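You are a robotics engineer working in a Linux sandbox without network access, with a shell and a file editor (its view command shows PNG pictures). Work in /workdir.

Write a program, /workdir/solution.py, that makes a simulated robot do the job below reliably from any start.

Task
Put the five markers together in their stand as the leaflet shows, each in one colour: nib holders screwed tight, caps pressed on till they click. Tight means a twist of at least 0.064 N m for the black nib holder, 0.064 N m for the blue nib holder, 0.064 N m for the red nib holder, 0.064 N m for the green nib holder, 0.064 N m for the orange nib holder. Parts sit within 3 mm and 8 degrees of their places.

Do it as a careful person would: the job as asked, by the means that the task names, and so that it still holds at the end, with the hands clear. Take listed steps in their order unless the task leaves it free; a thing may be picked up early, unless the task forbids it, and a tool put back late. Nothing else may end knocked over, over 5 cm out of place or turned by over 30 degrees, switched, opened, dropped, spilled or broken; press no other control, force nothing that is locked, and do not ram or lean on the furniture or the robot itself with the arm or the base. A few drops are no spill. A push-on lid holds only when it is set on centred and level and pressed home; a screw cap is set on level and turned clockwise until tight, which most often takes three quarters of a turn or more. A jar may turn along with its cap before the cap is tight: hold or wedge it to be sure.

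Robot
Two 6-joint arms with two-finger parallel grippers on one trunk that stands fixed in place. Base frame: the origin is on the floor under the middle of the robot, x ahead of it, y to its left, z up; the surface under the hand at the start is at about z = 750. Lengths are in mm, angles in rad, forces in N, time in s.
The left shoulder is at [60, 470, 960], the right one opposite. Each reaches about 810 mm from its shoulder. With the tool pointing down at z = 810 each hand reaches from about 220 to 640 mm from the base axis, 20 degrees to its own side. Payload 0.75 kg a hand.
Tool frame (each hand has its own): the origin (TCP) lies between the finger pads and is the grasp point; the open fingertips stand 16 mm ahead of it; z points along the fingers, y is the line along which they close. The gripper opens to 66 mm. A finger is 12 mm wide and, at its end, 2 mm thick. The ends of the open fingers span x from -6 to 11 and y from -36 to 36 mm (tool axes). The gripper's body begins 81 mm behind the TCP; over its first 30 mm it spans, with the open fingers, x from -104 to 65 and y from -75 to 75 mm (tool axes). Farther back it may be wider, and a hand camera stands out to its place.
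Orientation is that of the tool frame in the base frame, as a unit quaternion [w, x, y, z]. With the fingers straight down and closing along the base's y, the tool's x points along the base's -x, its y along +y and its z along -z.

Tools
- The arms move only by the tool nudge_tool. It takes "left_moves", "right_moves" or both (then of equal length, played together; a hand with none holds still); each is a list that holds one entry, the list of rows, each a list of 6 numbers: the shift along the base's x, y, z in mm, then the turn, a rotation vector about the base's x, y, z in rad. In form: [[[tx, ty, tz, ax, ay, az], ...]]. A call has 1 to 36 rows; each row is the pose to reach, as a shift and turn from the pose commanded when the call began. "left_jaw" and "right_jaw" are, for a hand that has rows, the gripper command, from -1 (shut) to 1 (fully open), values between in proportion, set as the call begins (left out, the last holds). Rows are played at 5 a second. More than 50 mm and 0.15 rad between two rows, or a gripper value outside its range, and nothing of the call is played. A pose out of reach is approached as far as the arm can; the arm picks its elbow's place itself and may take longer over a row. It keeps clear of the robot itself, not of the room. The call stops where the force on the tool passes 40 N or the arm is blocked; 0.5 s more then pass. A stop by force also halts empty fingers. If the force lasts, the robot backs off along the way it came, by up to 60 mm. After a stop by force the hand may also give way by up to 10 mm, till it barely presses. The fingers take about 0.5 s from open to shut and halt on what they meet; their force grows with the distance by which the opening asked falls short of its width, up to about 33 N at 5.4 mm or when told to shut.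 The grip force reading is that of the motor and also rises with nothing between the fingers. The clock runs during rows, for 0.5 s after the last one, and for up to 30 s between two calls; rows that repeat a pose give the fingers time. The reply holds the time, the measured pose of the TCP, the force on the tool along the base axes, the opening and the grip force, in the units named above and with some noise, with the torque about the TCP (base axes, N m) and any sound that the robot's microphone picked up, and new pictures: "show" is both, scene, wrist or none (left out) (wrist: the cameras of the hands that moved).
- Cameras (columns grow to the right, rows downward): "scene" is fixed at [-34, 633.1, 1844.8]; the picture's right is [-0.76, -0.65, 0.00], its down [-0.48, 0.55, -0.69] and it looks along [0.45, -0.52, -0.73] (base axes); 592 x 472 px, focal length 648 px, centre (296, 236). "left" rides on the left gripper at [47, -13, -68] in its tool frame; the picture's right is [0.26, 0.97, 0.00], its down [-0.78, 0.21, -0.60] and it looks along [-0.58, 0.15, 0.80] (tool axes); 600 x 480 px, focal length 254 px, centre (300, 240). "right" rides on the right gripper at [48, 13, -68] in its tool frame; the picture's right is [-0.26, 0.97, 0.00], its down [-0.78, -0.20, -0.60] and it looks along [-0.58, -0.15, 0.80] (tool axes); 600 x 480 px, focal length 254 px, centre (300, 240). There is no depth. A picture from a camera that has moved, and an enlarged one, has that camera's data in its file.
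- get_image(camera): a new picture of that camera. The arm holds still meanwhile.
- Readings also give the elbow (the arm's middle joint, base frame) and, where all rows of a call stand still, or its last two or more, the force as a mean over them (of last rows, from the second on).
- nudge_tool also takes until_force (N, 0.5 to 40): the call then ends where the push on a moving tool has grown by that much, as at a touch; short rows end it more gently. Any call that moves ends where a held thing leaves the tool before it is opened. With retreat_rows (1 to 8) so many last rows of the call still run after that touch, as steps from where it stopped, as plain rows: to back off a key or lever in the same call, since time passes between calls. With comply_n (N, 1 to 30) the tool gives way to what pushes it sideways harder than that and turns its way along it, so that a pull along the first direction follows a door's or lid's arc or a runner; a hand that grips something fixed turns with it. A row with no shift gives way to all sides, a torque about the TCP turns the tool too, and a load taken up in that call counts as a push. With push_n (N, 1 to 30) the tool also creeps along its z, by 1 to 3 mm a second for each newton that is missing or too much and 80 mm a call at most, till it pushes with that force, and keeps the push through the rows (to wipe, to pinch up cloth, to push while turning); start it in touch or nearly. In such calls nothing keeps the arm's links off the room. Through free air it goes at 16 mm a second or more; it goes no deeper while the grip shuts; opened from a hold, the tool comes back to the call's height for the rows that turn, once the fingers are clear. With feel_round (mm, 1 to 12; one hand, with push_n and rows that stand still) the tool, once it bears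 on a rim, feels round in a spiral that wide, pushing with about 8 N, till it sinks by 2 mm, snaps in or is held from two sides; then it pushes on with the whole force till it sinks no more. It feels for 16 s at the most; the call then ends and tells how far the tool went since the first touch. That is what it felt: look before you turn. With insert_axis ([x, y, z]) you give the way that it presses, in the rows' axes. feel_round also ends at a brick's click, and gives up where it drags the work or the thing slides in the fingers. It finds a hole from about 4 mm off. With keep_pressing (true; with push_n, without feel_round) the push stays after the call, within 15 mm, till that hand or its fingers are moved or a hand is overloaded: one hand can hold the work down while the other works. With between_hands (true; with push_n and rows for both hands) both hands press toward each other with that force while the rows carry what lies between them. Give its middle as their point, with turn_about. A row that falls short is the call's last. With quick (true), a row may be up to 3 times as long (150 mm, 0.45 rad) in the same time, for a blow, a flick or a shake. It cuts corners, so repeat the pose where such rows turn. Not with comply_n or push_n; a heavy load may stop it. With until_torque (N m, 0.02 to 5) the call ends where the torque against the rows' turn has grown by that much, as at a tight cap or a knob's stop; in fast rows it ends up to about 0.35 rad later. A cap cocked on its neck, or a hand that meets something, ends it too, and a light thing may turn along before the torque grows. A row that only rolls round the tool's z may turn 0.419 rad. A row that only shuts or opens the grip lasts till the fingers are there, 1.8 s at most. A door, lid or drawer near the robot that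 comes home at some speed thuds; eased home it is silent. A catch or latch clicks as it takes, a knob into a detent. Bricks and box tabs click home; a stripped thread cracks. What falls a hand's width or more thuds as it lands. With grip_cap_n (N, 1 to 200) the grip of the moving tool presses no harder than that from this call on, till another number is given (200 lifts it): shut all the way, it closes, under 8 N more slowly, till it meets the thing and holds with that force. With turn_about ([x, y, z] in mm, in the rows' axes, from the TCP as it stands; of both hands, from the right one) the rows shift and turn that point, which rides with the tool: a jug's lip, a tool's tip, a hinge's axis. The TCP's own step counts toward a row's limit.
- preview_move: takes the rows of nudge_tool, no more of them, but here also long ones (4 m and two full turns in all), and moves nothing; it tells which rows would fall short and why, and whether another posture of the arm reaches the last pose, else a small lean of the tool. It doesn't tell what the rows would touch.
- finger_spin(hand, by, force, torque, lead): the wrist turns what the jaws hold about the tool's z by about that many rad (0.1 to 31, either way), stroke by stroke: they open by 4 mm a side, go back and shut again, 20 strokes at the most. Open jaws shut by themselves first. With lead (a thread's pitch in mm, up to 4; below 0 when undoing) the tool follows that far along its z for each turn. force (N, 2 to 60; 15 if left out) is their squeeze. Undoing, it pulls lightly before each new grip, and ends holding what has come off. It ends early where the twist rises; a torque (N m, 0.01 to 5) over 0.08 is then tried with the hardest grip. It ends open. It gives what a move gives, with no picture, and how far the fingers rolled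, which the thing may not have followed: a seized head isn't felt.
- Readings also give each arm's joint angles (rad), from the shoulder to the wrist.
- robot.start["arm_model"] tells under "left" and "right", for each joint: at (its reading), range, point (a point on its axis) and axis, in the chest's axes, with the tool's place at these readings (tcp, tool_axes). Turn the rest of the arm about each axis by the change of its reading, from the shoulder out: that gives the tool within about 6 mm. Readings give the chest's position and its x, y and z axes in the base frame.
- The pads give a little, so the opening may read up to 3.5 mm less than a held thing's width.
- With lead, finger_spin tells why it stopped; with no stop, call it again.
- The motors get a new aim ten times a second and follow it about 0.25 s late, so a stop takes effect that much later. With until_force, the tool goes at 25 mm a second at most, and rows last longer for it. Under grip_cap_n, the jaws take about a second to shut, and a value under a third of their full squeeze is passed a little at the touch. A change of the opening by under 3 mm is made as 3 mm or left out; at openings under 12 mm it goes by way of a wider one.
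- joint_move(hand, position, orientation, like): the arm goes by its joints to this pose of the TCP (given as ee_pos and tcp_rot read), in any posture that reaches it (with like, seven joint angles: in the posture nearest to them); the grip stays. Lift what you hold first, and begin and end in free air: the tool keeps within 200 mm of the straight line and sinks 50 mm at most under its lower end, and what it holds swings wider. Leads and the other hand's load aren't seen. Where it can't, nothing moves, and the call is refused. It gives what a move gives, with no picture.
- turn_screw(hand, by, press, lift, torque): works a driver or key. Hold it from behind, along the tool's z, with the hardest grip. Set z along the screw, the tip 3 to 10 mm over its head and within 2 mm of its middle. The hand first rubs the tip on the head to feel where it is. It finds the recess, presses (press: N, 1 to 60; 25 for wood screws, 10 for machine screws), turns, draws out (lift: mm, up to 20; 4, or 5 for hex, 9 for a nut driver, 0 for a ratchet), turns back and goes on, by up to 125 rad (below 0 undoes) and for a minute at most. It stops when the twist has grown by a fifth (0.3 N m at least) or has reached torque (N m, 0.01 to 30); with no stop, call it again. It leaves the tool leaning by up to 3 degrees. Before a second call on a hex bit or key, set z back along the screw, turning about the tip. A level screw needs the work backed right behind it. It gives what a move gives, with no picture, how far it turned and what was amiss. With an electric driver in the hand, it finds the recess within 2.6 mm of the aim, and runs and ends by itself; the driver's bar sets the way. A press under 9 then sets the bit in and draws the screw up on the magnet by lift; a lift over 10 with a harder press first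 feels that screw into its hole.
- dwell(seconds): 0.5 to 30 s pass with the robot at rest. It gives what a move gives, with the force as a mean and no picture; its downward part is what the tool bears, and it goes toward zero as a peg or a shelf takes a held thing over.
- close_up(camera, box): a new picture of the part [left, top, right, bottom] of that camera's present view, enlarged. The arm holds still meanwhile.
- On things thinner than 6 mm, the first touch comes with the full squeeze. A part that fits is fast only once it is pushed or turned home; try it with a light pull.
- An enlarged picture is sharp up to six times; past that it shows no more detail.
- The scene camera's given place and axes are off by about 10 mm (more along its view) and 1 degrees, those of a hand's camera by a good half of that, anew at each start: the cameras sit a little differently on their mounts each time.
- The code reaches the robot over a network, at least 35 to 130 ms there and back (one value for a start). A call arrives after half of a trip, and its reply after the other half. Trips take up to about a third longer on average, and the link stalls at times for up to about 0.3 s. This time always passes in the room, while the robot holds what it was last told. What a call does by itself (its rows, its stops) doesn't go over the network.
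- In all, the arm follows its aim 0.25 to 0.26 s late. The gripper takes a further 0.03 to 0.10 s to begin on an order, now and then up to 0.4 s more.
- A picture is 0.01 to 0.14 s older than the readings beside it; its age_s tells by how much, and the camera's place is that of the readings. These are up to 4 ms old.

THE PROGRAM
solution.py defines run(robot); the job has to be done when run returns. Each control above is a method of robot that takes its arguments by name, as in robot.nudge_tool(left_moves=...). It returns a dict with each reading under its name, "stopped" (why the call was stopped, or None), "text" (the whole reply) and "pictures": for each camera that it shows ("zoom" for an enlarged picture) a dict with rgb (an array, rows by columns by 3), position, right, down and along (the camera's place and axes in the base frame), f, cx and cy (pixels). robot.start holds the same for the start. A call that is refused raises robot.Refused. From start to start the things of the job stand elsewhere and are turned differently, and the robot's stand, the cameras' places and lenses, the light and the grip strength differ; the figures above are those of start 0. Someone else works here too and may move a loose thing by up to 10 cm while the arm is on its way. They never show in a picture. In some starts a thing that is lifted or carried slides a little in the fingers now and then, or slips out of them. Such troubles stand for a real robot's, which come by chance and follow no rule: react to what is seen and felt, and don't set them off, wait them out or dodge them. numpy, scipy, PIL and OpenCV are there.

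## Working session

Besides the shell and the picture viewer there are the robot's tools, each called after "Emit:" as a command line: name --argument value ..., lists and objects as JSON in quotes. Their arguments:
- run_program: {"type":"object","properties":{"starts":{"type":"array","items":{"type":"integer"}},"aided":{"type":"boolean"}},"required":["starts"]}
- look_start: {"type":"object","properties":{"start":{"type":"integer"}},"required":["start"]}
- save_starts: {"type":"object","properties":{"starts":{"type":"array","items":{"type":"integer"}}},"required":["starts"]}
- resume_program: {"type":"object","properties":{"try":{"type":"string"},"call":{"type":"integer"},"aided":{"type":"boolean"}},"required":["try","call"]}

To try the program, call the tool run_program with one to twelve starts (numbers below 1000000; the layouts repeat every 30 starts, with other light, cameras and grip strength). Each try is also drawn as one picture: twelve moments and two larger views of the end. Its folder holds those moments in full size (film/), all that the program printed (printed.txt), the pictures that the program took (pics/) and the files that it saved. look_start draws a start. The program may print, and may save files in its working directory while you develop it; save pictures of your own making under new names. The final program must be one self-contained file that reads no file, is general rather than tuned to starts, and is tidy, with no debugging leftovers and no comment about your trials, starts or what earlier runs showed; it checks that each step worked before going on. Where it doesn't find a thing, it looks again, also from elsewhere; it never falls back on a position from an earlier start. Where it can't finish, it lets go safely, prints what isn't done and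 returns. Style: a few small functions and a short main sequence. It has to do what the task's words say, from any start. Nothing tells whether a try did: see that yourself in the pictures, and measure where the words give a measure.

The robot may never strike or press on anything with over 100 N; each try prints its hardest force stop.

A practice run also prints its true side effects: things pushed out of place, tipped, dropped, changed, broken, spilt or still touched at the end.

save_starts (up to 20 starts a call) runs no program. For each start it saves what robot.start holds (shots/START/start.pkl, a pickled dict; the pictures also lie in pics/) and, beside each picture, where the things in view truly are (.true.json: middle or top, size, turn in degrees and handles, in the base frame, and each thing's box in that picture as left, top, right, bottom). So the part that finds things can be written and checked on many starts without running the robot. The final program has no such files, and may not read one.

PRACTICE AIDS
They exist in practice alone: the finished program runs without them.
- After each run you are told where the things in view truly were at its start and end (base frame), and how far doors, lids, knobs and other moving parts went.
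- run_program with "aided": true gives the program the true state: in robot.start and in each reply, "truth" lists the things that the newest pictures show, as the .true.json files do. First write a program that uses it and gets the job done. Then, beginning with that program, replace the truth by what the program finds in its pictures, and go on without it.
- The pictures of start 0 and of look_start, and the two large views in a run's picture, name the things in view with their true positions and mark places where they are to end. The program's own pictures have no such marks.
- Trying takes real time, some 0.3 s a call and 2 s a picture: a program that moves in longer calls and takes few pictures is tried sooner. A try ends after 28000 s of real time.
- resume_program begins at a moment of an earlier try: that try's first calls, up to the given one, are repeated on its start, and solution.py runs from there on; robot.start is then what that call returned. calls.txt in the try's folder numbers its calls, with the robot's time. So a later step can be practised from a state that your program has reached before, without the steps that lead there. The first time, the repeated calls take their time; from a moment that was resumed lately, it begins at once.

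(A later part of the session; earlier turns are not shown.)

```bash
        gap[good] = bench.clearance(*arm.balls(q[good], part.opening, loaded=False), [part, *stacked])
    cost = (12 / (abs(gap + 3) + 0.1) + 0.1 / (abs(room) + 0.05) + 4 * np.maximum(0.75 - elbow, 0) + short / 5
            + abs(tools[..., 2, 2] + 0.85) + 0.1 * abs(q[..., 3]) + bench.random.uniform(0, 0.1, room.shape))
    return np.where(gap > -2, cost, np.inf)


def free_spot(bench, part):
    """A place on the table, clear of other things, that both arms reach well."""
    between = np.mean([arm.shoulder + arm.errors[6:9] for arm in bench.arms], axis=0) * (1, 1, 0)
    offsets = plan_grid(60, 100, 10, 0).reshape(-1, 3)
    spots = between + 270 * X + offsets
    return spots[np.argmax(np.minimum(bench.gaps(spots, [part]), 90) - 0.4 * norm(offsets, axis=1))]


def stops(bench, part):
    """Poses to put a part in, its place in the stand first, and what it costs to get it there from each."""
    rests = [*resting_poses(part.kind, False)[::2], *resting_poses(part.kind, True)[::3]]
    poses = [bench.socket(part, SEAT), *shift(free_spot(bench, part)) @ rests]
    costs = np.hstack([stop_costs(bench, arm, part, poses, grasp(part, TILTS)).min(2) for arm in bench.arms])
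    extra = REGRASP_COST + 3 * (np.array(poses)[:, 2, 2] < 0.5)
    onward = np.r_[0, np.full(len(rests), np.inf)]
    for _ in range(2):
        onward = np.minimum(onward, extra + (costs + (costs + onward[:, None]).min(0)).min(1))
    return poses, onward


def stop_costs(bench, arm, part, poses, grasps):
    """Awkwardness for each pose, grasp and spin. Into the stand a part goes only where the hand's camera sees it in."""
    rises = [max(RISE, MOUTH[part.kind] - SEAT[part.kind] + HOVER)] + [RISE] * (len(poses) - 1)
    costs = np.array([awkwardness(bench, arm, part, pose, pose @ spins(part) @ grasps[:, None], rise)
                      for pose, rise in zip(poses, rises)])
    costs[0, grasps[:, 2, 0] > 0] = np.inf
    return costs


def cheapest(costs):
    if np.isinf(np.min(costs)):
        raise LookupError("no arm can get at it")
    return np.unravel_index(np.argmin(costs), np.shape(costs))


def choose_grasp(bench, part):
    """The arm and the tool's pose in the part's frame with which it gets to the stand most easily."""
    poses, onward = stops(bench, part)
    grasps = spins(part) @ grasp(part, TILTS)[:, None]
    costs = [awkwardness(bench, arm, part, part.pose, part.pose @ grasps)
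             + (stop_costs(bench, arm, part, poses, grasps[:, 0]).min(2) + onward[:, None]).min(0)[:, None]
             for arm in bench.arms]
    arm, tilt, spin = cheapest(costs)
    return bench.arms[arm], grasps[tilt, spin]


def choose_stop(bench, arm):
    """The pose to put the load in, and whether that is its place in the stand."""
    poses, onward = stops(bench, arm.load)
    stop, spin = cheapest(stop_costs(bench, arm, arm.load, poses, inv(arm.grip)[None])[:, 0] + onward[:, None])
    return poses[stop] @ spins(arm.load)[spin], stop == 0


def choose_stroke(bench, part):
    """The arm and the tool's poses in the part's frame for a long, easy clockwise turn."""
    best = -np.inf, None, None
    for arm, tilt in itertools.product(bench.arms, TILTS[:7]):
        grasps = turn(Z, np.arange(360, -180, -7.5) * DEG) @ grasp(part, tilt)
        costs = awkwardness(bench, arm, part, part.pose, part.pose @ grasps)
        costs[1:][abs(np.diff(arm.joints_for(part.pose @ grasps), axis=0)).max(1) > 0.4] = np.inf
        for first, count in itertools.product(range(48), range(4, 25)):
            worth = np.log(count) - 0.7 * costs[first:first + count].max()
            if worth > best[0]:
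                best = worth, arm, grasps[first:first + count]
    if best[1] is None:
        raise LookupError("no arm can turn it")
    return best[1:]


# ---------------------------------------------------------------- taking and placing

def lose(bench, part, why):
    bench.parts.remove(part)
    raise Trouble(why)


def reach_for(bench, arm, part, held):
    """Put the open fingers round a resting part, following it by eye; `held` is the tool's pose in its frame."""
    bench.go(arm, shift(RISE * Z) @ part.pose @ held, part.opening)
    views = [arm.look(part.surround)]
    if sighting(views, part, 4, 0.01) < 0.35:
        lose(bench, part, "it is not where it was")
    arm.move(shift(HOVER * Z) @ part.pose @ held, 15)
    views.append(arm.look(part.surround))
    if sighting(views, part, 2, 0.2) < 0.35:
        lose(bench, part, "it is not where it was")
    tool = part.pose @ held
    arm.descend(tool @ shift(-shortening(part, part.pose, tool) * Z), PINCH)


def squeeze(arm, part, force=200):
    arm.set_jaws(0, force)
    return abs(arm.opening + 1.5 - 2 * part.shape.radius) < 3.5


def let_go(arm, part):
    arm.load = None
    arm.set_jaws(part.opening)
    arm.move(shift(RISE * Z) @ arm.tool, 15)


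def pick(bench, part):
    arm, held = choose_grasp(bench, part)
    reach_for(bench, arm, part, held)
    if not squeeze(arm, part):
        lose(bench, part, "the fingers missed it")
    arm.load, arm.grip = part, inv(arm.tool) @ part.pose
    arm.move(shift(45 * Z) @ arm.tool, 9)


def watch(bench, arm, mouth):
    """Pictures of the load over a mouth, from its own hand and from the side by the other hand."""
    helper, spot = bench.other(arm), mouth[:3, 3]
    points = spot + box_corners(18, 18, arm.load.shape.length + HOVER + 45) - 45 * Z
    options, cameras = bench.viewpoints(helper, points, 200, 340)
    eyes = cameras[:, :3, 3]
    sights, own = unit(eyes - spot), unit((arm.camera(arm.motors, arm.errors)[:3, 3] - spot) * (1, 1, 0))
    costs = 3 * (sights @ own) ** 2 + 3 * abs(sights[:, 2] - 0.45) + 0.3 * abs(options - helper.joints).sum(1)
    costs += sum(bench.blocked(helper, eyes, spot + height * Z) for height in (0, HOVER + 10))
    bench.go_to_best(helper, options, costs)
    side = helper.look(points)
    views = [arm.look(points), side]
    for finger in (-1, 1):
        side.hide(apply(arm.tool, finger_points(arm.opening, finger)))
    return views


def fit_mouth(bench, arm, views, mouth):
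    """Line the views up on what is to take the load; returns the mouth's pose as they show it."""
    kinds, part = list(SHAPES), arm.load
    if part.kind == kinds[0]:
        under, play = Stand(bench.stand), (0.01, 0.01, 0.01, 0.002, 0.002, 0.01)
    else:
        under = Part(kinds[0] if part.kind != "cap" else "nib holder", part.colour, None)
        under.pose, play = bench.socket(under, HOME), under.play((0.5, 0.5, 0.1), 0.02)
    before = under.pose
    if fit_part(views, under, play, 4, 1.5, align=True) < 0.35:
        find_stand(bench, bench.other(arm))
        raise Trouble("its place is not where it was")
    return under.pose @ inv(before) @ mouth


def fit_load(arm, views, slack):
    """Measure how the load sits in the fingers now."""
    part, trials = arm.load, []
    for slide, swing in [(0, 0), *itertools.product((0, -6), (-0.12, 0.12, -0.25, 0.25)), (-6, 0)]:
        part.pose = shift(slide * Z) @ arm.tool @ shift(PINCH) @ turn(Y, swing) @ shift(-PINCH) @ arm.grip
        trials.append((fit_part(views, part, part.play(2, 0.05), 4, slack), part.pose))
        if trials[-1][0] > 0.6:
            break
    share, part.pose = max(trials, key=lambda trial: trial[0])
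    if share > 0.3:
        arm.grip = inv(arm.tool) @ part.pose
    return share > 0.3


def put(bench, arm):
    """Put the load in its place in the stand, or down on the table for a better grasp."""
    part = arm.load
    pose, final = choose_stop(bench, arm)
    depth = MOUTH[part.kind] - SEAT[part.kind] if final else 0
    mouth = shift(depth * Z) @ pose
    bench.go(arm, shift(HOVER * Z) @ mouth @ inv(arm.grip))
    part.pose = arm.tool @ arm.grip
    views = watch(bench, arm, mouth)
    if final:
        mouth = fit_mouth(bench, arm, views, mouth)
    if not fit_load(arm, views, (0.01, 0.01 if final else 2)) and final:
        raise Trouble("it was not made out in the fingers")
    foot, entry = arm.grip[:3, 3], min(depth - 2, 3)
    entered, seated = (shift(-down * Z) @ mouth @ inv(arm.grip) for down in (entry, depth - 2))
    arm.descend(shift(2 * Z) @ mouth @ inv(arm.grip), foot)
    if final and not (arm.lower(entered, foot) and arm.lower(seated, foot, 3 + depth / 10)):
        raise Trouble("it did not go in")
    arm.shove(-5 * Z)
    part.pose = shift((HOME[part.kind] - SEAT[part.kind]) * Z) @ pose if final else pose
    if final and part.kind == "cap":
        press(arm, part)
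    let_go(arm, part)


# ---------------------------------------------------------------- screwing and pressing

TWIST, SCREW_GRIP = 0.1, 20  # N m at which a stroke ends; N with which the fingers slip only above that


def press(arm, part):
    """Push the cap in the fingers down until it is heard to click."""
    tool = arm.tool
    for _ in range(16):
        part.fast = any(sound in str(arm.reply.get("heard")) for sound in ("snap", "click"))
        if part.fast or arm.force[2] > 32:
            break
        arm.sink(tool, PINCH, 4)


def thread_gap(bench, arm, part):
    """How far the nib holder between the open fingers is seen to stand above its place on the barrel."""
    barrel = Part("barrel", part.colour, None)
    barrel.pose = bench.socket(barrel, HOME)
    views = [arm.look(np.vstack([part.surround, barrel.middle]))]
    fit_part(views, barrel, barrel.play(0.01, 0.01), 3, 1.5, align=True)
    seen = Part(part.kind, part.colour, barrel.pose @ shift((HOME[part.kind] - HOME["barrel"]) * Z))
    tight = seen.middle
    fit_part(views, seen, seen.play((0.1, 0.1, 3), 0.005), 3)
    return (seen.middle - tight)[2]


def screw(bench, part):
    """Turn a nib holder clockwise, stroke by stroke, until it twice withstands the twist and sits on the barrel."""
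    arm, grasps = choose_stroke(bench, part)
    part.pose = shift((SEAT[part.kind] - 2 - part.pose[2, 3]) * Z) @ part.pose
    reach_for(bench, arm, part, grasps[0])
    axis, stalls = moved(bench.socket(part, HOME), step_between(bench.stand, part.pose) * (0, 0, 0, 0, 0, 1)), 0
    axis[:2, 3] = part.pose[:2, 3]
    stroke = arm.joints_for(shift(2 * Z) @ axis @ grasps)
    for _ in range(2 + 280 // len(stroke)):
        gripped = squeeze(arm, part, SCREW_GRIP)
        arm.travel(stroke[1:], press=3, until_torque=TWIST)
        stalls = stalls + 1 if gripped and arm.twisted else 0
        arm.set_jaws(part.opening)
        if stalls == 2:
            part.fast = thread_gap(bench, arm, part) < 1
            break
        reached = np.argmin(norm(stroke - arm.joints, axis=1))
        arm.travel(stroke[reached::-1])
        arm.aim = arm.motors
    part.pose = axis
    let_go(arm, part)


def fasten(bench, part):
    if part.kind == "nib holder":
        screw(bench, part)
    elif part.kind == "cap":
        arm, held = choose_grasp(bench, part)
        reach_for(bench, arm, part, held)
        if squeeze(arm, part):
            press(arm, part)
        let_go(arm, part)
    else:
        part.fast = True


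# ---------------------------------------------------------------- the job

def recover(bench, part):
    """After a step that failed: note what the fingers have lost, and get the hands out of the way."""
    for arm in bench.arms:
        arm.rest()
        if arm.load:
            part.pose = arm.tool @ arm.grip
            if not squeeze(arm, part):
                arm.load = None
                bench.parts.remove(part)
        if not arm.load and arm.opening < part.opening - 3:
            arm.set_jaws(part.opening)
        if arm.tool[2, 3] < 170:
            arm.move(shift(50 * Z) @ arm.tool, 12)


def fit_in(bench, part):
    """Bring one part to its place, whatever state it is found in."""
    for _ in range(16):
        holders = [arm for arm in bench.arms if arm.load is part]
        try:
            if holders:
                put(bench, holders[0])
            elif part not in bench.parts:
                search(bench, part)
            elif not bench.in_stand(part):
                pick(bench, part)
            else:
                fasten(bench, part)
        except Trouble as trouble:
            print(f"{part}: {trouble}; trying again")
            recover(bench, part)
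        except LookupError as error:
            print(f"{part}: {error}")
            break
        if part.fast:
            break


def run(robot):
    bench = Bench(robot)
    parts = survey(bench)
    assemble(bench, parts)


def assemble(bench, parts):
    for part in parts:
        if not part.fast and all(other.fast for other in parts[:parts.index(part)] if other.colour == part.colour):
            fit_in(bench, part)
    for arm in bench.arms:
        bench.park(arm)
    print("not done:", [part for part in parts if not part.fast])
E
python - <<'E'
import sys;sys.path.insert(0,'dev');from sub import *
sub('src/e_parts.py','  # of fingers that pass it\n','  # of fingers that pass it\n        self.fast = False  # in its place for good\n')
E
cat > dev/hook.py <<'E'
# ---- dev only
import pickle,time,os,json,traceback,sys
np.set_printoptions(suppress=True,linewidth=200,precision=1)
LOGF=open('log.txt','w');QUIET=[0];ALL=[]
def log(*a):
    print(f'[{REC.n}]',*a,file=LOGF,flush=True)
class Rec:
    def __init__(s,robot,n):
        s.r=robot;s.start=robot.start;s.Refused=robot.Refused;s.n=n;s.f=open('calls.pkl','wb');s.t0=time.time();s.t=0;s.rec('start',{},robot.start)
    def rec(s,name,kw,r):
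        d={k:v for k,v in r.items() if k!='pictures'};d['call']=(name,kw);d['wall']=time.time()-s.t0;d['n']=s.n
        pickle.dump(d,s.f);s.f.flush();s.last=r;s.t=r.get('time',s.t)
        if name!='start' and r.get('stopped') and 'torque' not in r['stopped']: log('! STOPPED',r['stopped'])
        if name!='start' and r.get('heard'): log('heard',r['heard'])
    def __getattr__(s,name):
        def call(**kw):
            r=getattr(s.r,name)(**kw);s.n+=1;s.rec(name,kw,r);return r
        return call
def hook(robot,n=0):
    global REC
    REC=Rec(robot,n);os.makedirs('views',exist_ok=True);os.makedirs('states',exist_ok=True);os.makedirs('fits',exist_ok=True);return REC
def wrap(name,owner=None):
    def deco(f):
        g=getattr(owner,name) if owner else globals()[name]
        h=lambda *a,**k:f(g,*a,**k)
        setattr(owner,name,h) if owner else globals().__setitem__(name,h)
    return deco
def P6(T): return np.r_[T[:3,3],Rotation.from_matrix(T[:3,:3]).as_rotvec()/DEG]
def PZ(T): return f'{T[:3,3]}'+('' if T[2,2]>.99 else f' axis{T[:3,2]}')
def D6(a,b): return step_between(a,b)/np.repeat([1,DEG],3)
@wrap('look',Arm)
def _(g,self,*a,**k):
    v=g(self,*a,**k);v.n=REC.n
    pic=dict(v.picture);pic['rgb']=cv2.imencode('.jpg',np.ascontiguousarray(pic['rgb']),[1,97,7,0x111111])[1]
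    pickle.dump(dict(picture=pic,camera=v.camera,motors=v.motors,free=np.packbits(v.free>0),tool=self.tool,opening=self.opening,arm=self.name,grey=self.grey),open(f'views/{REC.n:04d}.pkl','wb'));return v
@wrap('candidates')
def _(g,views,kind,colour,known):
    QUIET[0]+=1;t=time.process_time();r=g(views,kind,colour,known);QUIET[0]-=1
    log('cand',colour,kind,f'{time.process_time()-t:.0f}s',*[f'{s:.2f} {PZ(p.pose)}' for s,p in r[:1]]);return r
NF=[0]
@wrap('fit_part')
def _(g,views,part,*a,**k):
    p0=part.pose;C=[v.camera for v in views];r=g(views,part,*a,**k)
    if not QUIET[0]:
        NF[0]+=1;who=sys._getframe(2).f_code.co_name
        pickle.dump(dict(n=[v.n for v in views],before=C,after=[v.camera for v in views],free=[cv2.imencode('.png',v.free)[1] for v in views],kind=getattr(part,'kind',None),colour=getattr(part,'colour',None),p0=p0,p1=part.pose,a=a,k=k,r=r,who=who),open(f'fits/{NF[0]:04d}.pkl','wb'))
        like=f' like {likeness(views,part)[0]:.2f}' if isinstance(part,Part) else ''
        log(f'  #{NF[0]}',who,f'{r:.2f}'+like,D6(p0,part.pose),*([(v.camera-c)[:3,3] for v,c in zip(views,C)] if k.get('align') else []))
    return r
@wrap('choose_grasp')
def _(g,b,p):
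    a,h=g(b,p);T=p.pose@h;log(' grasp',a.name,'tilt',round(np.arccos(-h[2,2])/DEG*-np.sign(h[2,0])),'q',a.joints_for(T),'cost',awkwardness(DUP(b),a,p,p.pose,T[None]),PZ(p.pose));return a,h
def DUP(b):
    import copy;c=copy.copy(b);c.random=np.random.default_rng(1);return c
@wrap('choose_stop')
def _(g,b,a):
    P,f=g(b,a);T=P@inv(a.grip);log(' stop','final' if f else 'RELAY',PZ(P),'q',a.joints_for(T),'cost',awkwardness(DUP(b),a,a.load,P,T[None]),'open',a.opening);return P,f
@wrap('choose_stroke')
def _(g,b,p):
    a,h=g(b,p);log(' stroke',a.name,'tilt',round(np.arccos(-h[0,2,2])/DEG),'deg',7.5*(len(h)-1),'cost',awkwardness(DUP(b),a,p,p.pose,p.pose@h).max().round(1));return a,h
@wrap('lower',Arm)
def _(g,a,tool,pt,*k):
    n=REC.n;r=g(a,tool,pt,*k);log('  lower',REC.n-n,(apply(a.tool,pt)-apply(tool,pt))[0],D6(tool,a.tool)[3:],'' if r else f'! BLOCKED {a.force}');return r
@wrap('travel',Arm)
def _(g,a,path,**k):
    t=a.tool;o=a.opening;g(a,path,**k)
    if 'until_torque' in k: log('   turn',apply(t,PINCH)[0]-apply(a.tool_at(path[0]),PINCH)[0],apply(a.tool,PINCH)[0]-apply(a.tool_at(path[0]),PINCH)[0],round(D6(t,a.tool)[5]),o,a.opening,f"TWIST {a.tool[:3,2]@a.reply[a.name+'_moment']:.2f}" if a.twisted else '')
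@wrap('thread_gap')
def _(g,*a):
    r=g(*a);log('  gap',round(r,2));return r
@wrap('press')
def _(g,a,p):
    t=a.tool;n=REC.n;g(a,p);log('  press',REC.n-n,D6(t,a.tool),a.force,p.fast)
@wrap('recover')
def _(g,b,p):
    log('! TROUBLE',p,sys.exc_info()[1]);g(b,p);save(b)
@wrap('search')
def _(g,b,p):
    log('! search',p);g(b,p);log('! found',PZ(p.pose))
@wrap('fit_in')
def _(g,b,p):
    save(b);log('==',p,'t',round(REC.t),'wall',round(time.time()-REC.t0),'cpu',round(time.process_time()));g(b,p)
    if not p.fast: log('! FAILED',p)
@wrap('survey')
def _(g,b):
    r=g(b);ALL[:]=r;log('sockets',[int(y) for y in b.sockets.values()],'tray',[(x[0][:2,3],np.array(x[1:])) for x in b.boxes[1:]])
    if len(b.parts)<20: log('! missing',[p for p in r if p not in b.parts])
    return r
def save(bench):
    d=dict(parts=[dict({k:v for k,v in p.__dict__.items() if k!='shape'},known=p in bench.parts) for p in ALL],
      arms=[dict({k:v for k,v in a.__dict__.items() if k not in('robot','reply')},load=ALL.index(a.load) if a.load else None) for a in bench.arms],
      pics={c:dict(p,rgb=np.zeros(p['rgb'].shape[:2]+(0,))) for c,p in REC.start['pictures'].items()},
      extra={k:v for k,v in bench.__dict__.items() if k not in('arms','parts')})
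    pickle.dump(d,open(f'states/{REC.n}.pkl','wb'))
def restore(robot,run,n):
    robot=hook(robot,n);d=pickle.load(open(f'/workdir/runs/{run}/states/{n}.pkl','rb'));robot.start=dict(robot.dwell(seconds=.5),pictures=d['pics']);b=Bench(robot);b.__dict__.update(d['extra'])
    for p in d['parts']:
        q=Part(p['kind'],p['colour'],p['pose']);q.__dict__.update(p);ALL.append(q)
        if p['known']: b.parts.append(q)
    for a,s in zip(b.arms,d['arms']):
        a.__dict__.update(s);a.load=None if s['load'] is None else ALL[s['load']];a.read(robot.start)
    return b
@wrap('run')
def _(g,robot):
    g(hook(robot));log('== END t',round(REC.t),'wall',round(time.time()-REC.t0),'cpu',round(time.process_time()))
E
echo > dev/full.py; ./build.sh dev/full.py
cat > tmp/c7.py <<'E'
exec(open('/workdir/dev/off.py').read())
for s in map(int,sys.argv[1:]):
    V=surveyviews(f'008_start{s}');T=truth0(s);K=[];t=time.time();print(s,list(socket_colours(V).values()))
    for k in SHAPES:
        print(k,end=': ')
        for c in COLOURS:
            F=candidates(V,k,c,K)
            for sc,P in F[:1]:
                tr=T.get(repr(P));print(f"{c}{'' if P.upright else '-L'} {sc:.2f}",f"e{norm(P.middle+origin(s)-tr['centre']):.0f}" if tr else '',end='; ')
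                if sc>SURE: K.append(P)
        print(f'{time.time()-t:.0f}s')
    pickle.dump([(p.kind,p.colour,p.pose) for p in K],open(f'tmp/parts{s}.pkl','wb'))
E
python tmp/c7.py 3 11 > tmp/o3.txt & python tmp/c7.py 13 15; wait; cat tmp/o3.txt; df -h /workdir | tail -1
```

```text
13 [np.float64(116.0), np.float64(58.0), np.float64(0.0), np.float64(-58.0), np.float64(-116.0)]
barrel: black 0.33 e3; blue 0.34 e5; red 0.53 e3; green 0.45 e1; orange 0.64 e1; 31s
cartridge: black 0.48 e6; blue 0.49 e4; red 0.54 e3; green 0.41 e3; orange 0.65 e1; 41s
nib holder: black 0.67 e1; blue 0.64 e1; red 0.79 e1; green 0.77 ; orange 0.77 ; 42s
cap: black 0.79 e1; blue 0.89 e0; red 0.89 e1; green 0.82 ; orange 0.80 ; 42s
15 [np.float64(116.0), np.float64(58.0), np.float64(0.0), np.float64(-58.0), np.float64(-116.0)]
barrel: black 0.56 e1; blue 0.60 e1; red 0.63 e2; green 0.68 e2; orange 0.67 e1; 12s
cartridge: black 0.72 e1; blue 0.74 e2; red 0.74 e1; green 0.69 e1; orange 0.71 e2; 13s
nib holder: black-L 0.64 e1; blue 0.85 e1; red 0.73 e1; green 0.80 ; orange 0.77 ; 15s
cap: black 0.82 e1; blue 0.87 e1; red-L 0.77 e2; green 0.84 ; orange 0.72 ; 16s
3 [np.float64(116.0), np.float64(58.0), np.float64(0.0), np.float64(-58.0), np.float64(-116.0)]
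barrel: black 0.56 e2; blue 0.64 e3; red 0.61 e4; green 0.63 e3; orange 0.62 e4; 13s
cartridge: black 0.66 e2; blue 0.40 e3; red 0.67 e2; green 0.61 e2; orange 0.54 e3; 19s
nib holder: black-L 0.58 e1; blue 0.66 e1; red 0.65 e1; green 0.62 ; orange 0.69 ; 22s
cap: black 0.60 e2; blue 0.85 e1; red 0.72 e1; green 0.69 ; orange 0.86 ; 23s
11 [np.float64(116.0), np.float64(58.0), np.float64(0.0), np.float64(-58.0), np.float64(-116.0)]
barrel: black 0.46 e3; blue 0.70 e2; red 0.70 e1; green 0.74 e2; orange 0.62 e2; 11s
cartridge: black 0.67 e2; blue 0.66 e2; red 0.74 e2; green 0.65 e1; orange 0.77 e2; 12s
nib holder: black 0.72 e1; blue-L 0.73 e1; red-L 0.63 e1; green 0.69 ; orange 0.72 ; 15s
cap: black 0.72 e1; blue 0.87 e1; red 0.74 e1; green 0.78 ; orange 0.75 ; 15s
/dev/vda        252G  2.1G   80G   3% /
```

```bash
cd /workdir && ls && wc -l src/*.py dev/hook.py && cat src/a_geo.py src/b_arm.py
```

```text
__pycache__
build.sh
dev
lg
pics
runs
shots
solution.py
src
start0
sv
tmp
   81 src/a_geo.py
  172 src/b_arm.py
  103 src/c_view.py
  121 src/d_stand.py
  216 src/e_parts.py
  248 src/f_bench.py
  337 src/g_hands.py
  105 dev/hook.py
 1383 total
import functools
import itertools

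import cv2
import numpy as np
from numpy.linalg import inv, norm
from scipy.optimize import least_squares, linear_sum_assignment
from scipy.spatial.distance import cdist
from scipy.spatial.transform import Rotation

# ---------------------------------------------------------------- poses and kinematics

X, Y, Z = np.eye(3)
DEG = np.pi / 180
UPPER_ARM, FOREARM, HAND, ELBOW_BEND = 305.85, 300.0, 199.74, 0.196
SHOULDERS = {"left": np.array([60.0, 470.0, 960.0]), "right": np.array([60.0, -470.0, 960.0])}
TABLE_MIDDLE = np.array([520.0, 0.0, 750.0])  # base frame: where the search for the stand begins


def shift(vector):
    """Pose or poses (4 x 4) that only shift."""
    vector = np.asarray(vector, float)
    pose = np.tile(np.eye(4), vector.shape[:-1] + (1, 1))
    pose[..., :3, 3] = vector
    return pose


def turn(axis, angle=1.0):
    """Pose or poses that only turn."""
    vector = np.multiply.outer(angle, axis)
    pose = shift(0 * vector)
    pose[..., :3, :3] = Rotation.from_rotvec(vector.reshape(-1, 3)).as_matrix().reshape(vector.shape + (3,))
    return pose


def apply(pose, points):
    return points @ np.swapaxes(pose[..., :3, :3], -1, -2) + pose[..., None, :3, 3]


def moved(pose, step):
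    """The pose after a shift and a turn about its own origin, both in base axes."""
    return shift(pose[:3, 3] + step[..., :3]) @ turn(step[..., 3:6]) @ shift(-pose[:3, 3]) @ pose


def step_between(start, end):
    return np.r_[end[:3, 3] - start[:3, 3], Rotation.from_matrix(end[:3, :3] @ start[:3, :3].T).as_rotvec()]


def unit(vectors):
    return vectors / np.maximum(norm(vectors, axis=-1, keepdims=True), 1e-9)


def forward(q):
    """Tool pose as seen from the shoulder."""
    return (turn(Z, q[..., 0]) @ turn(Y, q[..., 1]) @ shift(UPPER_ARM * Z) @ turn(Y, q[..., 2]) @ shift(FOREARM * Z)
            @ turn(Z, q[..., 3]) @ turn(Y, q[..., 4]) @ turn(Z, q[..., 5]) @ shift(HAND * Z))


def backward(tool):
    """Joints (elbow up) for a tool pose seen from the shoulder; the elbow is straight if it is too far."""
    wrist = tool[..., :3, 3] - HAND * tool[..., :3, 2]
    far = norm(wrist, axis=-1)
    elbow = np.arccos(np.clip((far ** 2 - UPPER_ARM ** 2 - FOREARM ** 2) / (2 * UPPER_ARM * FOREARM), -1, 1))
    lean = np.arccos(wrist[..., 2] / far) - np.arctan2(FOREARM * np.sin(elbow), UPPER_ARM + FOREARM * np.cos(elbow))
    waist = np.arctan2(wrist[..., 1], wrist[..., 0])
    m = turn(Y, -lean - elbow) @ turn(Z, -waist) @ tool
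    return np.stack([waist, lean, elbow, np.arctan2(m[..., 1, 2], m[..., 0, 2]),
                     np.arccos(np.clip(m[..., 2, 2], -1, 1)), np.arctan2(m[..., 2, 1], -m[..., 2, 0])], -1)


def jacobian(q):
    tools = forward(q + np.vstack([np.zeros(6), 1e-5 * np.eye(6)]))
    return np.transpose([step_between(tools[0], tool) for tool in tools[1:]]) / 1e-5


def joint_room(q):
    """How far (rad) the joints are from their stops and from a straight elbow or wrist."""
    low, high = np.array([-2.0, -1.0, 0.2, -2.7, 0.25, -2.8]), np.array([2.0, 1.38, 2.6, 2.7, 2.0, 2.8])
    return np.minimum(q - low, high - q).min(-1)


# ---------------------------------------------------------------- the arms

FULL_OPENING = 66.0
FRICTION_LAG = np.array([3, 16, 6, 1, 1, 1]) / 1000  # rad by which a moving joint trails its command
STIFFNESS = np.array([150, 265, 227, 78, 80, 20]) * 1000.0  # N mm / rad
# Cuts through a finger: z, its span in x and its span in y beyond the opening.
FINGER = np.array([(-74, -23, 19, 7.5, 28), (-52, -30, 28, 7.5, 27), (-32, -22, 22, 5.5, 22), (16, -2, 8, 0, 1.5)])
# Balls (x, y, z, radius) round the gripper's rail, its two cameras and the wrist.
HAND_BALLS = np.array([(x, y, -88, 20) for x in (-12, 12) for y in range(-63, 64, 21)]
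                      + [(51, y, -84, 19) for y in (-13, 13)] + [(x, 0, -112, 34) for x in (-92, -60)]
                      + [(0, 0, z, 45) for z in (-135, -170, -205)])


class Trouble(Exception):
    """A step did not work."""


def finger_points(opening, side):
    """Points on one finger in the tool frame."""
    cuts = [[np.interp(z, FINGER[:, 0], column) for column in FINGER.T] for z in (16, 8, 0, -10, -20, -32, -52, -74)]
    return np.array([(x, side * (opening / 2 + y), z) for z, x0, x1, y0, y1 in cuts
                     for x in np.linspace(x0, x1, 3) for y in (y0, y1)])


def row_count(start, end, pace):
    """Rows needed between two sets of joints at `pace` mm (or a three-hundredth of it in rad) a row."""
    tools = forward(np.linspace(start, end, 5))
    steps = np.array([step_between(a, b) for a, b in zip(tools, tools[1:])])
    return int(4 * max(norm(steps[:, :3], axis=1).max(), 330 * norm(steps[:, 3:], axis=1).max()) / pace) + 1


class Arm:
    """One arm. Joints and poses are the true ones: the readings put right by `errors`."""

    def __init__(self, robot, name):
        self.robot, self.name = robot, name
        self.side = 1 if name == "left" else -1
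        self.shoulder = SHOULDERS[name] - TABLE_MIDDLE
        self.errors = np.zeros(15)  # joint zeros, shoulder shift, camera shift and turn
        self.grey = np.full(3, 128.0)  # the table's colour in this hand's pictures
        self.load = self.grip = None  # the part in the fingers and its pose in the tool frame
        self.read(robot.start)
        self.aim = self.motors  # what the motors were last told
        picture = robot.start["pictures"][name]
        camera = shift(picture["position"] - SHOULDERS[name])
        camera[:3, :3] = np.transpose([picture[axis] for axis in ("right", "down", "along")])
        self.mount = moved(np.eye(4), step_between(np.eye(4), inv(forward(self.motors)) @ camera))

    def read(self, reply):
        value = {key[len(self.name) + 1:]: v for key, v in reply.items() if key.startswith(self.name)}
        q = np.delete(value["joint angles"], 2) * [-self.side, 1, 1, -self.side, 1, -self.side]
        q += [0, ELBOW_BEND, -ELBOW_BEND, 0, 0, 0]
        miss = np.subtract(value["ee_pos"], SHOULDERS[self.name]) - forward(q)[:3, 3]
        self.motors = q + np.linalg.pinv(jacobian(q)[:3]) @ miss  # the TCP is read more finely than the joints
        self.opening, self.force, self.reply = value["gripper_width"], np.array(value["force"]), reply

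    @property
    def joints(self):
        return self.motors + self.errors[:6]

    @property
    def tool(self):
        return self.tool_at(self.joints)

    @property
    def twisted(self):
        return "torque" in (self.reply["stopped"] or "")

    def tool_at(self, q):
        return shift(self.shoulder + self.errors[6:9]) @ forward(q)

    def joints_for(self, tool):
        return backward(shift(-self.shoulder - self.errors[6:9]) @ tool)

    def camera(self, motors, errors):
        zeros, shoulder, mount = np.split(errors, (6, 9), -1)
        return shift(self.shoulder + shoulder) @ forward(motors + zeros) @ moved(self.mount, mount)

    def balls(self, q, opening, loaded=True):
        """Middles and radii of balls that cover the hand, its load and the forearm, for each row of joints."""
        points = [finger_points(opening, side) for side in (-1, 1)]
        if self.load and loaded:
            points.append(apply(self.grip, self.load.shape.hull))
        balls = np.vstack([np.pad(np.vstack(points), ((0, 0), (0, 1))), HAND_BALLS])
        forearm = np.outer(-HAND - np.arange(40, FOREARM, 40), Z)
        middles = apply(self.tool_at(q), balls[:, :3]), apply(self.tool_at(q * (1, 1, 1, 0, 0, 0)), forearm)
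        return np.concatenate(middles, -2), np.r_[balls[:, 3], np.full(len(forearm), 40)]

    def command(self, aims, opening=None, **options):
        """Send joint commands, one a row."""
        aims = np.vstack([self.aim, aims - self.errors[:6]])
        path = np.vstack([np.linspace(a, b, row_count(a, b, 48) + 1)[1:] for a, b in zip(aims, aims[1:])])
        if opening is not None:
            options[self.name + "_jaw"] = 2 * opening / FULL_OPENING - 1
        for piece in np.array_split(path, len(path) // 36 + 1):
            rows = [step_between(forward(self.aim), tool).tolist() for tool in forward(piece)]
            self.read(self.robot.nudge_tool(**{self.name + "_moves": [rows]}, **options))
            self.aim = self.motors if self.reply["stopped"] else piece[-1]
            if self.twisted:
                break
            if self.reply["stopped"]:
                raise Trouble(self.reply["stopped"])

    def travel(self, path, press=0, rest=True, **options):
        """Follow joint targets, pressing down with so many N. Each joint is led by its friction until it is to rest."""
        way, aims = 0, []
        for before, q in zip([self.joints, *path], path):
            way = np.clip(way + (q - before) / 0.001, -1, 1)
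            aims.append(q + way * FRICTION_LAG - (press * jacobian(q)[2] / STIFFNESS if press else 0))
        self.command(aims + [aims[-1], aims[-1] - way * FRICTION_LAG] * rest, **options)

    def move(self, tool, pace=25, **options):
        """Go straight to a tool pose, `pace` mm a row."""
        step = step_between(self.tool, tool)
        count = int(max(norm(step[:3]), 300 * abs(self.joints_for(tool) - self.joints).max()) / pace) + 1
        self.travel(self.joints_for(moved(self.tool, np.linspace(0, step, count + 1)[1:])), **options)

    def rest(self):
        """Let the arm come to rest, and take the command to be where it then is."""
        self.read(self.robot.dwell(seconds=0.5))
        self.aim = self.motors

    def shove(self, vector):
        """Add a shift to the command."""
        steps = np.linspace(0, vector, int(norm(vector) / 4.5) + 2)[1:]
        self.command(self.joints_for(shift(steps) @ self.tool_at(self.aim + self.errors[:6])))

    def sink(self, tool, point, step):
        """One step down, steering a point of the tool by a shift alone, since small turns are followed coarsely."""
        miss = (apply(tool, point) - apply(self.tool, point))[0]
        self.shove(np.r_[np.clip(0.6 * miss[:2], -1.5, 1.5), -step])

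    def lower(self, tool, point, step=3):
        """Go on down until a point of the tool is as low as in the given pose; says whether nothing blocked it."""
        def height():
            return (apply(self.tool, point) - apply(tool, point))[0, 2]

        asked = height()
        while height() > 1 and height() - asked < 12:
            down = np.clip(height(), 2, step)
            asked -= down
            self.sink(tool, point, down)
        return height() <= 1

    def descend(self, tool, point):
        """Get above a tool pose and come straight down to it; says whether nothing blocked it."""
        self.travel(self.joints_for(shift(np.outer((22, 19, 16), Z)) @ tool), rest=False)
        return self.lower(tool, point)

    def set_jaws(self, opening, squeeze=200):
        self.command([self.joints] * 3, opening, grip_cap_n=squeeze)

    def look(self, around=None):
        """A picture from the hand, enlarged to just take in the given points."""
        self.rest()
        camera = self.camera(self.motors, self.errors)
        if around is None:
            picture = self.robot.get_image(camera=self.name)["pictures"][self.name]
        else:
            whole = self.robot.start["pictures"][self.name]
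            size = np.array(whole["rgb"].shape[1::-1])
            seen = np.clip(project(whole, apply(inv(camera), around)), 0, size)
            half = size * np.clip((np.ptp(seen, axis=0) / size).max(), 1 / 5, 1) / 2
            middle = np.clip((seen.min(0) + seen.max(0)) / 2, half, size - half)
            box = np.r_[middle - half, middle + half].tolist()
            picture = self.robot.close_up(camera=self.name, box=box)["pictures"]["zoom"]
        view = View(picture, camera, self.motors, self.grey)
        for side in (-1, 1):
            view.hide(apply(self.tool, finger_points(self.opening, side)))
        return view
```

```bash
cd /workdir && cat src/c_view.py src/d_stand.py
```

```text
# ---------------------------------------------------------------- pictures and edge fitting

COLOURS = ("black", "blue", "red", "green", "orange")
# Middle and half width of each hue (degrees), and the saturation at which it begins to count.
HUES = {"blue": (218, 25, 0.17), "red": (356, 13, 0.13), "green": (125, 40, 0.09), "orange": (22, 11, 0.22)}


def project(picture, points):
    return points[..., :2] / np.maximum(points[..., 2:], 1.0) * picture["f"] + (picture["cx"], picture["cy"])


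def sample(image, pixels):
    flat = np.float32(np.clip(pixels, -9, 9999) - 0.5).reshape(-1, pixels.shape[-2], 2)
    return np.float32(cv2.remap(image, flat, None, cv2.INTER_LINEAR)).reshape(pixels.shape[:-1] + image.shape[2:])


def ramp(values, start, end):
    return np.clip((values - start) / (end - start), 0, 1)


class View:
    """A picture with its camera's true pose. `free` is 1 where nothing known blocks the sight."""

    def __init__(self, picture, camera, motors, grey):
        self.picture, self.camera, self.motors, self.grey = picture, camera, motors, grey
        self.rgb = cv2.GaussianBlur(picture["rgb"], (0, 0), 0.7)
        self.free = np.pad(np.ones(np.subtract(self.rgb.shape[:2], 8), np.uint8), 4)

    def tints(self):
        """For each colour, a picture of how much (0 to 255) each pixel has it."""
        hue, saturation, value = cv2.split(cv2.cvtColor(np.float32(self.rgb / self.grey), cv2.COLOR_RGB2HSV))
        tints = {name: ramp(abs((hue - middle + 180) % 360 - 180), width + 3, width - 3)
                 * ramp(saturation, pale, pale + 0.18) * ramp(saturation * value, 0.04, 0.1)
                 for name, (middle, width, pale) in HUES.items()}
        tints["black"] = ramp(saturation * value, 0.15, 0.08) * ramp(value, 0.8, 0.35)
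        return {name: np.uint8(255 * tint) for name, tint in tints.items()}

    def scale(self, point):
        """Pixels to the mm at a point."""
        return self.picture["f"] / norm(point - self.camera[:3, 3])

    def pixels(self, points):
        return project(self.picture, apply(inv(self.camera), points))

    def hide(self, corners):
        hull = cv2.convexHull(np.int32(self.pixels(corners)))
        cv2.fillConvexPoly(self.free, hull, 0)
        cv2.polylines(self.free, [hull], True, 0, int(self.picture["f"] / 40))

    def trace(self, edges, pose):
        """Pixels and normals of edges (rows of point, direction, sign) on a thing posed in the camera's frame."""
        pixels = project(self.picture, apply(pose, edges[:, :3]))
        along = unit(project(self.picture, apply(pose, edges[:, :3] + 0.1 * edges[:, 3:6])) - pixels)
        return pixels, along[..., ::-1] * (-1, 1)

    def match(self, edges, pose, reach):
        """For each edge, the strongest step in the picture within `reach` pixels: (points, pixels, normals)."""
        pixels, normals = self.trace(edges, pose)
        steps = np.arange(-reach - 2, reach + 3)
        lines = pixels[:, None] + steps[:, None] * normals[:, None]
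        profile = sum(sample(self.rgb, lines + k * normals[:, None, ::-1] * (1, -1)) for k in (-1, 0, 1)) / 3
        slope = profile[:, 2:] - profile[:, :-2]
        height = norm(slope, axis=2) * (edges[:, 6:7] * slope.sum(2) <= 0)
        best = (height * np.exp(-0.5 * (steps[1:-1] / reach) ** 2))[:, 1:-1].argmax(1) + 1
        before, peak, after = (height[np.arange(len(best)), best + k] for k in (-1, 0, 1))
        offset = steps[best + 1] + 0.5 * (after - before) / np.maximum(2 * peak - before - after, 1e-6)
        found = pixels + offset[:, None] * normals
        good = (peak >= np.maximum(before, after)) & (peak > 8) & (sample(self.free, found) > 0.99)
        return edges[good, :3], found[good], normals[good]


def plan_grid(half_x, half_y, pitch, height):
    return np.dstack(np.meshgrid(np.arange(-half_x, half_x, pitch), np.arange(-half_y, half_y, pitch), height, indexing="ij"))


def table_colour(views):
    spots = [view.pixels(plan_grid(160, 400, 8, 0)) for view in views]
    return np.median(np.vstack([sample(view.rgb, at)[sample(view.free, at) > 0] for view, at in zip(views, spots)]), 0)


def fit(views, outline, place, guess, spread, reaches):
    """Adjust numbers so that a thing's outline meets the edges in the views.

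    place(rows of numbers) is the thing's pose in each camera's frame; spread is how far the numbers may be from zero.
    Returns the numbers and the misses of the matched edges in pixels.
    """
    numbers, nudges = np.array(guess, float), np.vstack([0 * spread, np.diag(spread) / 100])
    for reach in reaches:
        misses = []
        for view, poses in zip(views, place((numbers + nudges)[:, None]).swapaxes(0, 1)):
            points, found, normals = view.match(outline(inv(poses[0])[:3, 3]), poses[0], reach)
            misses.append(((project(view.picture, apply(poses, points)) - found) * normals).sum(2))
        first, *nudged = np.hstack(misses)
        miss, slopes = first, (nudged - first) * 100
        for _ in range(4):
            weighted = slopes * (2 / reach) ** 2 / (1 + (4 * miss / reach) ** 2)
            change = np.linalg.solve(weighted @ slopes.T + np.eye(len(spread)), weighted @ first + numbers / spread)
            miss = first - change @ slopes
        numbers = numbers - spread * change
    return numbers, miss


# ---------------------------------------------------------------- the stand, and calibrating on it

SOCKETS = 58.0 * np.arange(2, -3, -1)  # along the stand's y
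SOCKET_HALF = 11.4
BLOCK, BASE = (23.85, 144.85, 35.0), (45.0, 155.0, 5.0)  # half length, half width, height
DOT_RADIUS = 8.85
DOTS = np.array([(-34.0, y, 5.7) for y in SOCKETS])
ARM_SPREAD = np.r_[np.array([20, 0.4, 0.4, 4, 4, 4]) * DEG, 200, 200, 4, 4, 4, 4, np.full(3, 0.4 * DEG)]


def box_corners(half_x, half_y, height):
    return np.array([(x * half_x, y * half_y, z) for z in (height, 0) for x, y in ((-1, -1), (1, -1), (1, 1), (-1, 1))])


def loop_edges(corners, sign):
    """Edges along a polygon; sign is 1 if it is brighter inside, -1 if darker, 0 if either."""
    return [(*(a + (b - a) * t), *unit(b - a), sign) for a, b in zip(corners, np.roll(corners, -1, 0))
            for t in np.linspace(0, 1, int(1.3 * norm(b - a) ** 0.5) + 1)[1:-1]]


def stand_edges():
    ring = turn(Z, np.arange(16) * np.pi / 8)[:, :3, 0] * DOT_RADIUS / np.cos(np.pi / 16)
    edges = loop_edges(box_corners(*BLOCK)[:4], 0) + loop_edges(box_corners(*BASE)[:4], -1)
    for y, dot in zip(SOCKETS, DOTS):
        edges += loop_edges(box_corners(SOCKET_HALF, SOCKET_HALF, BLOCK[2])[:4] + y * Y, -1) + loop_edges(ring + dot, 1)
    return np.array(edges)


STAND_EDGES = stand_edges()


def stand_outline(eye):
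    """The stand's edges without those behind its block and the base's rims that face the eye."""
    points, along = STAND_EDGES[:, :3], STAND_EDGES[:, 3:6]
    rays = (eye - points) / (eye - points)[:, 2:]
    passed = points + np.linspace(3, 30, 6)[:, None, None] * rays
    hidden = (abs(passed[..., :2]) < np.add(BLOCK[:2], 3)).all(2).any(0) & (points[:, 2] < BLOCK[2])
    facing = (points[:, 2] == BASE[2]) & (np.cross(rays, along)[:, 2] > 0)
    return STAND_EDGES[~hidden & ~facing]


class Stand:
    middle, outline = BLOCK[2] * Z, staticmethod(stand_outline)

    def __init__(self, pose):
        self.pose = pose


def socket_colours(views):
    """For each colour, the place along the stand of the socket that has its dot."""
    spots = (DOTS[:, None] + plan_grid(4, 4, 2, 0).reshape(-1, 3))
    votes = [sum(sample(view.tints[colour] * view.free, view.pixels(spots)).mean(1) for view in views) for colour in COLOURS]
    return dict(zip(COLOURS, SOCKETS[linear_sum_assignment(votes, maximize=True)[1]]))


def find_row(view, mark, height):
    """Lines of sight to the best row of five marks (a plan in mm) at a height, from left to right."""
    grid = plan_grid(190, 380, 1, height)
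    plan = np.log(sample(view.rgb.min(2) * view.free, view.pixels(grid)) + 20)
    likeness = np.pad(cv2.matchTemplate(plan, np.float32(mark), cv2.TM_CCOEFF_NORMED), len(mark) // 2)
    peaks = np.argwhere((likeness == cv2.dilate(likeness, np.ones((15, 15)))) & (likeness > 0.25))
    peaks = peaks[np.argsort(-likeness[tuple(peaks.T)])[:40]]
    best, best_rays = 0, None
    for a, b in itertools.permutations(peaks, 2):
        if a[1] - b[1] > 150 and 0.8 < norm(a - b) / np.ptp(SOCKETS) < 1.25:
            gaps = cdist(np.linspace(a, b, 5), peaks)
            row = tuple(peaks[gaps.argmin(1)].T)
            if gaps.min(1).max() < 10 and likeness[row].sum() > best:
                best, best_rays = likeness[row].sum(), unit(grid[row] - view.camera[:3, 3])
    return best_rays


def row_pose(eye, rays):
    """The level pose of the row, of the sockets' pitch, that meets five lines of sight."""
    terms = np.vstack([np.kron([1, y / 100], np.eye(3) - np.outer(ray, ray)) for y, ray in zip(SOCKETS, rays)])
    row = np.linalg.svd(terms)[2][-1]
    middle, along = np.split(row * np.sign(row[4]) / norm(row[3:]), 2)
    pose, across = shift(eye + 100 * middle), unit(np.cross(along, Z))
    pose[:3, :3] = np.transpose([across, along, np.cross(across, along)])
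    return pose


def fit_stand(view, stand, reaches):
    """The share of the stand's edges that a view shows near a guess, and its pose in the camera's frame."""
    def place(step):
        return inv(view.camera) @ moved(stand, step)

    step, miss = fit([view], stand_outline, place, np.zeros(6), np.repeat([20, 0.1], 3), reaches)
    pixels, _ = view.trace(stand_outline(inv(place(step))[:3, 3]), place(step))
    return (abs(miss) < 0.5).sum() / max(sample(view.free, pixels).sum(), 150), place(step)


def spot_stand(view, guess):
    """The stand's pose in the camera's frame, found by its sockets, by its dots or near a guess; else None."""
    plan = np.mgrid[-16:17, -16:17]
    dot = np.exp(-0.5 * (norm(plan, axis=0) - DOT_RADIUS + 0.8) ** 2)[4:-4, 4:-4]
    guesses = [guess]
    for mark, middle in ((dot, DOTS[2]), (abs(plan).max(0) > SOCKET_HALF, BLOCK[2] * Z)):
        rays = find_row(view, mark, middle[2])
        if rays is not None:
            guesses += list(row_pose(view.camera[:3, 3], rays) @ turn(Y, [-0.07, 0, 0.07]) @ shift(-middle))
    share, pose = max((fit_stand(view, stand, (6, 5, 4, 3, 2, 2)) for stand in guesses), key=lambda found: found[0])
    return pose if share > 0.65 else None


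def solve_arm(arm, views, seen):
    """Set the arm's errors so that its camera sees the stand as it did in each view."""
    motors, corners = np.array([view.motors for view in views]), box_corners(*BLOCK)[:4]

    def place(errors):
        return inv(arm.camera(motors, errors))

    def misses(scaled):
        return np.r_[(apply(place(scaled * ARM_SPREAD), corners) - apply(np.array(seen), corners)).ravel(), scaled]

    rough = least_squares(misses, arm.errors / ARM_SPREAD, loss="soft_l1", xtol=1e-3).x * ARM_SPREAD
    arm.errors, _ = fit(views, stand_outline, place, rough, ARM_SPREAD, (4, 2, 2))
    for view in views:
        view.camera = arm.camera(view.motors, arm.errors)
```

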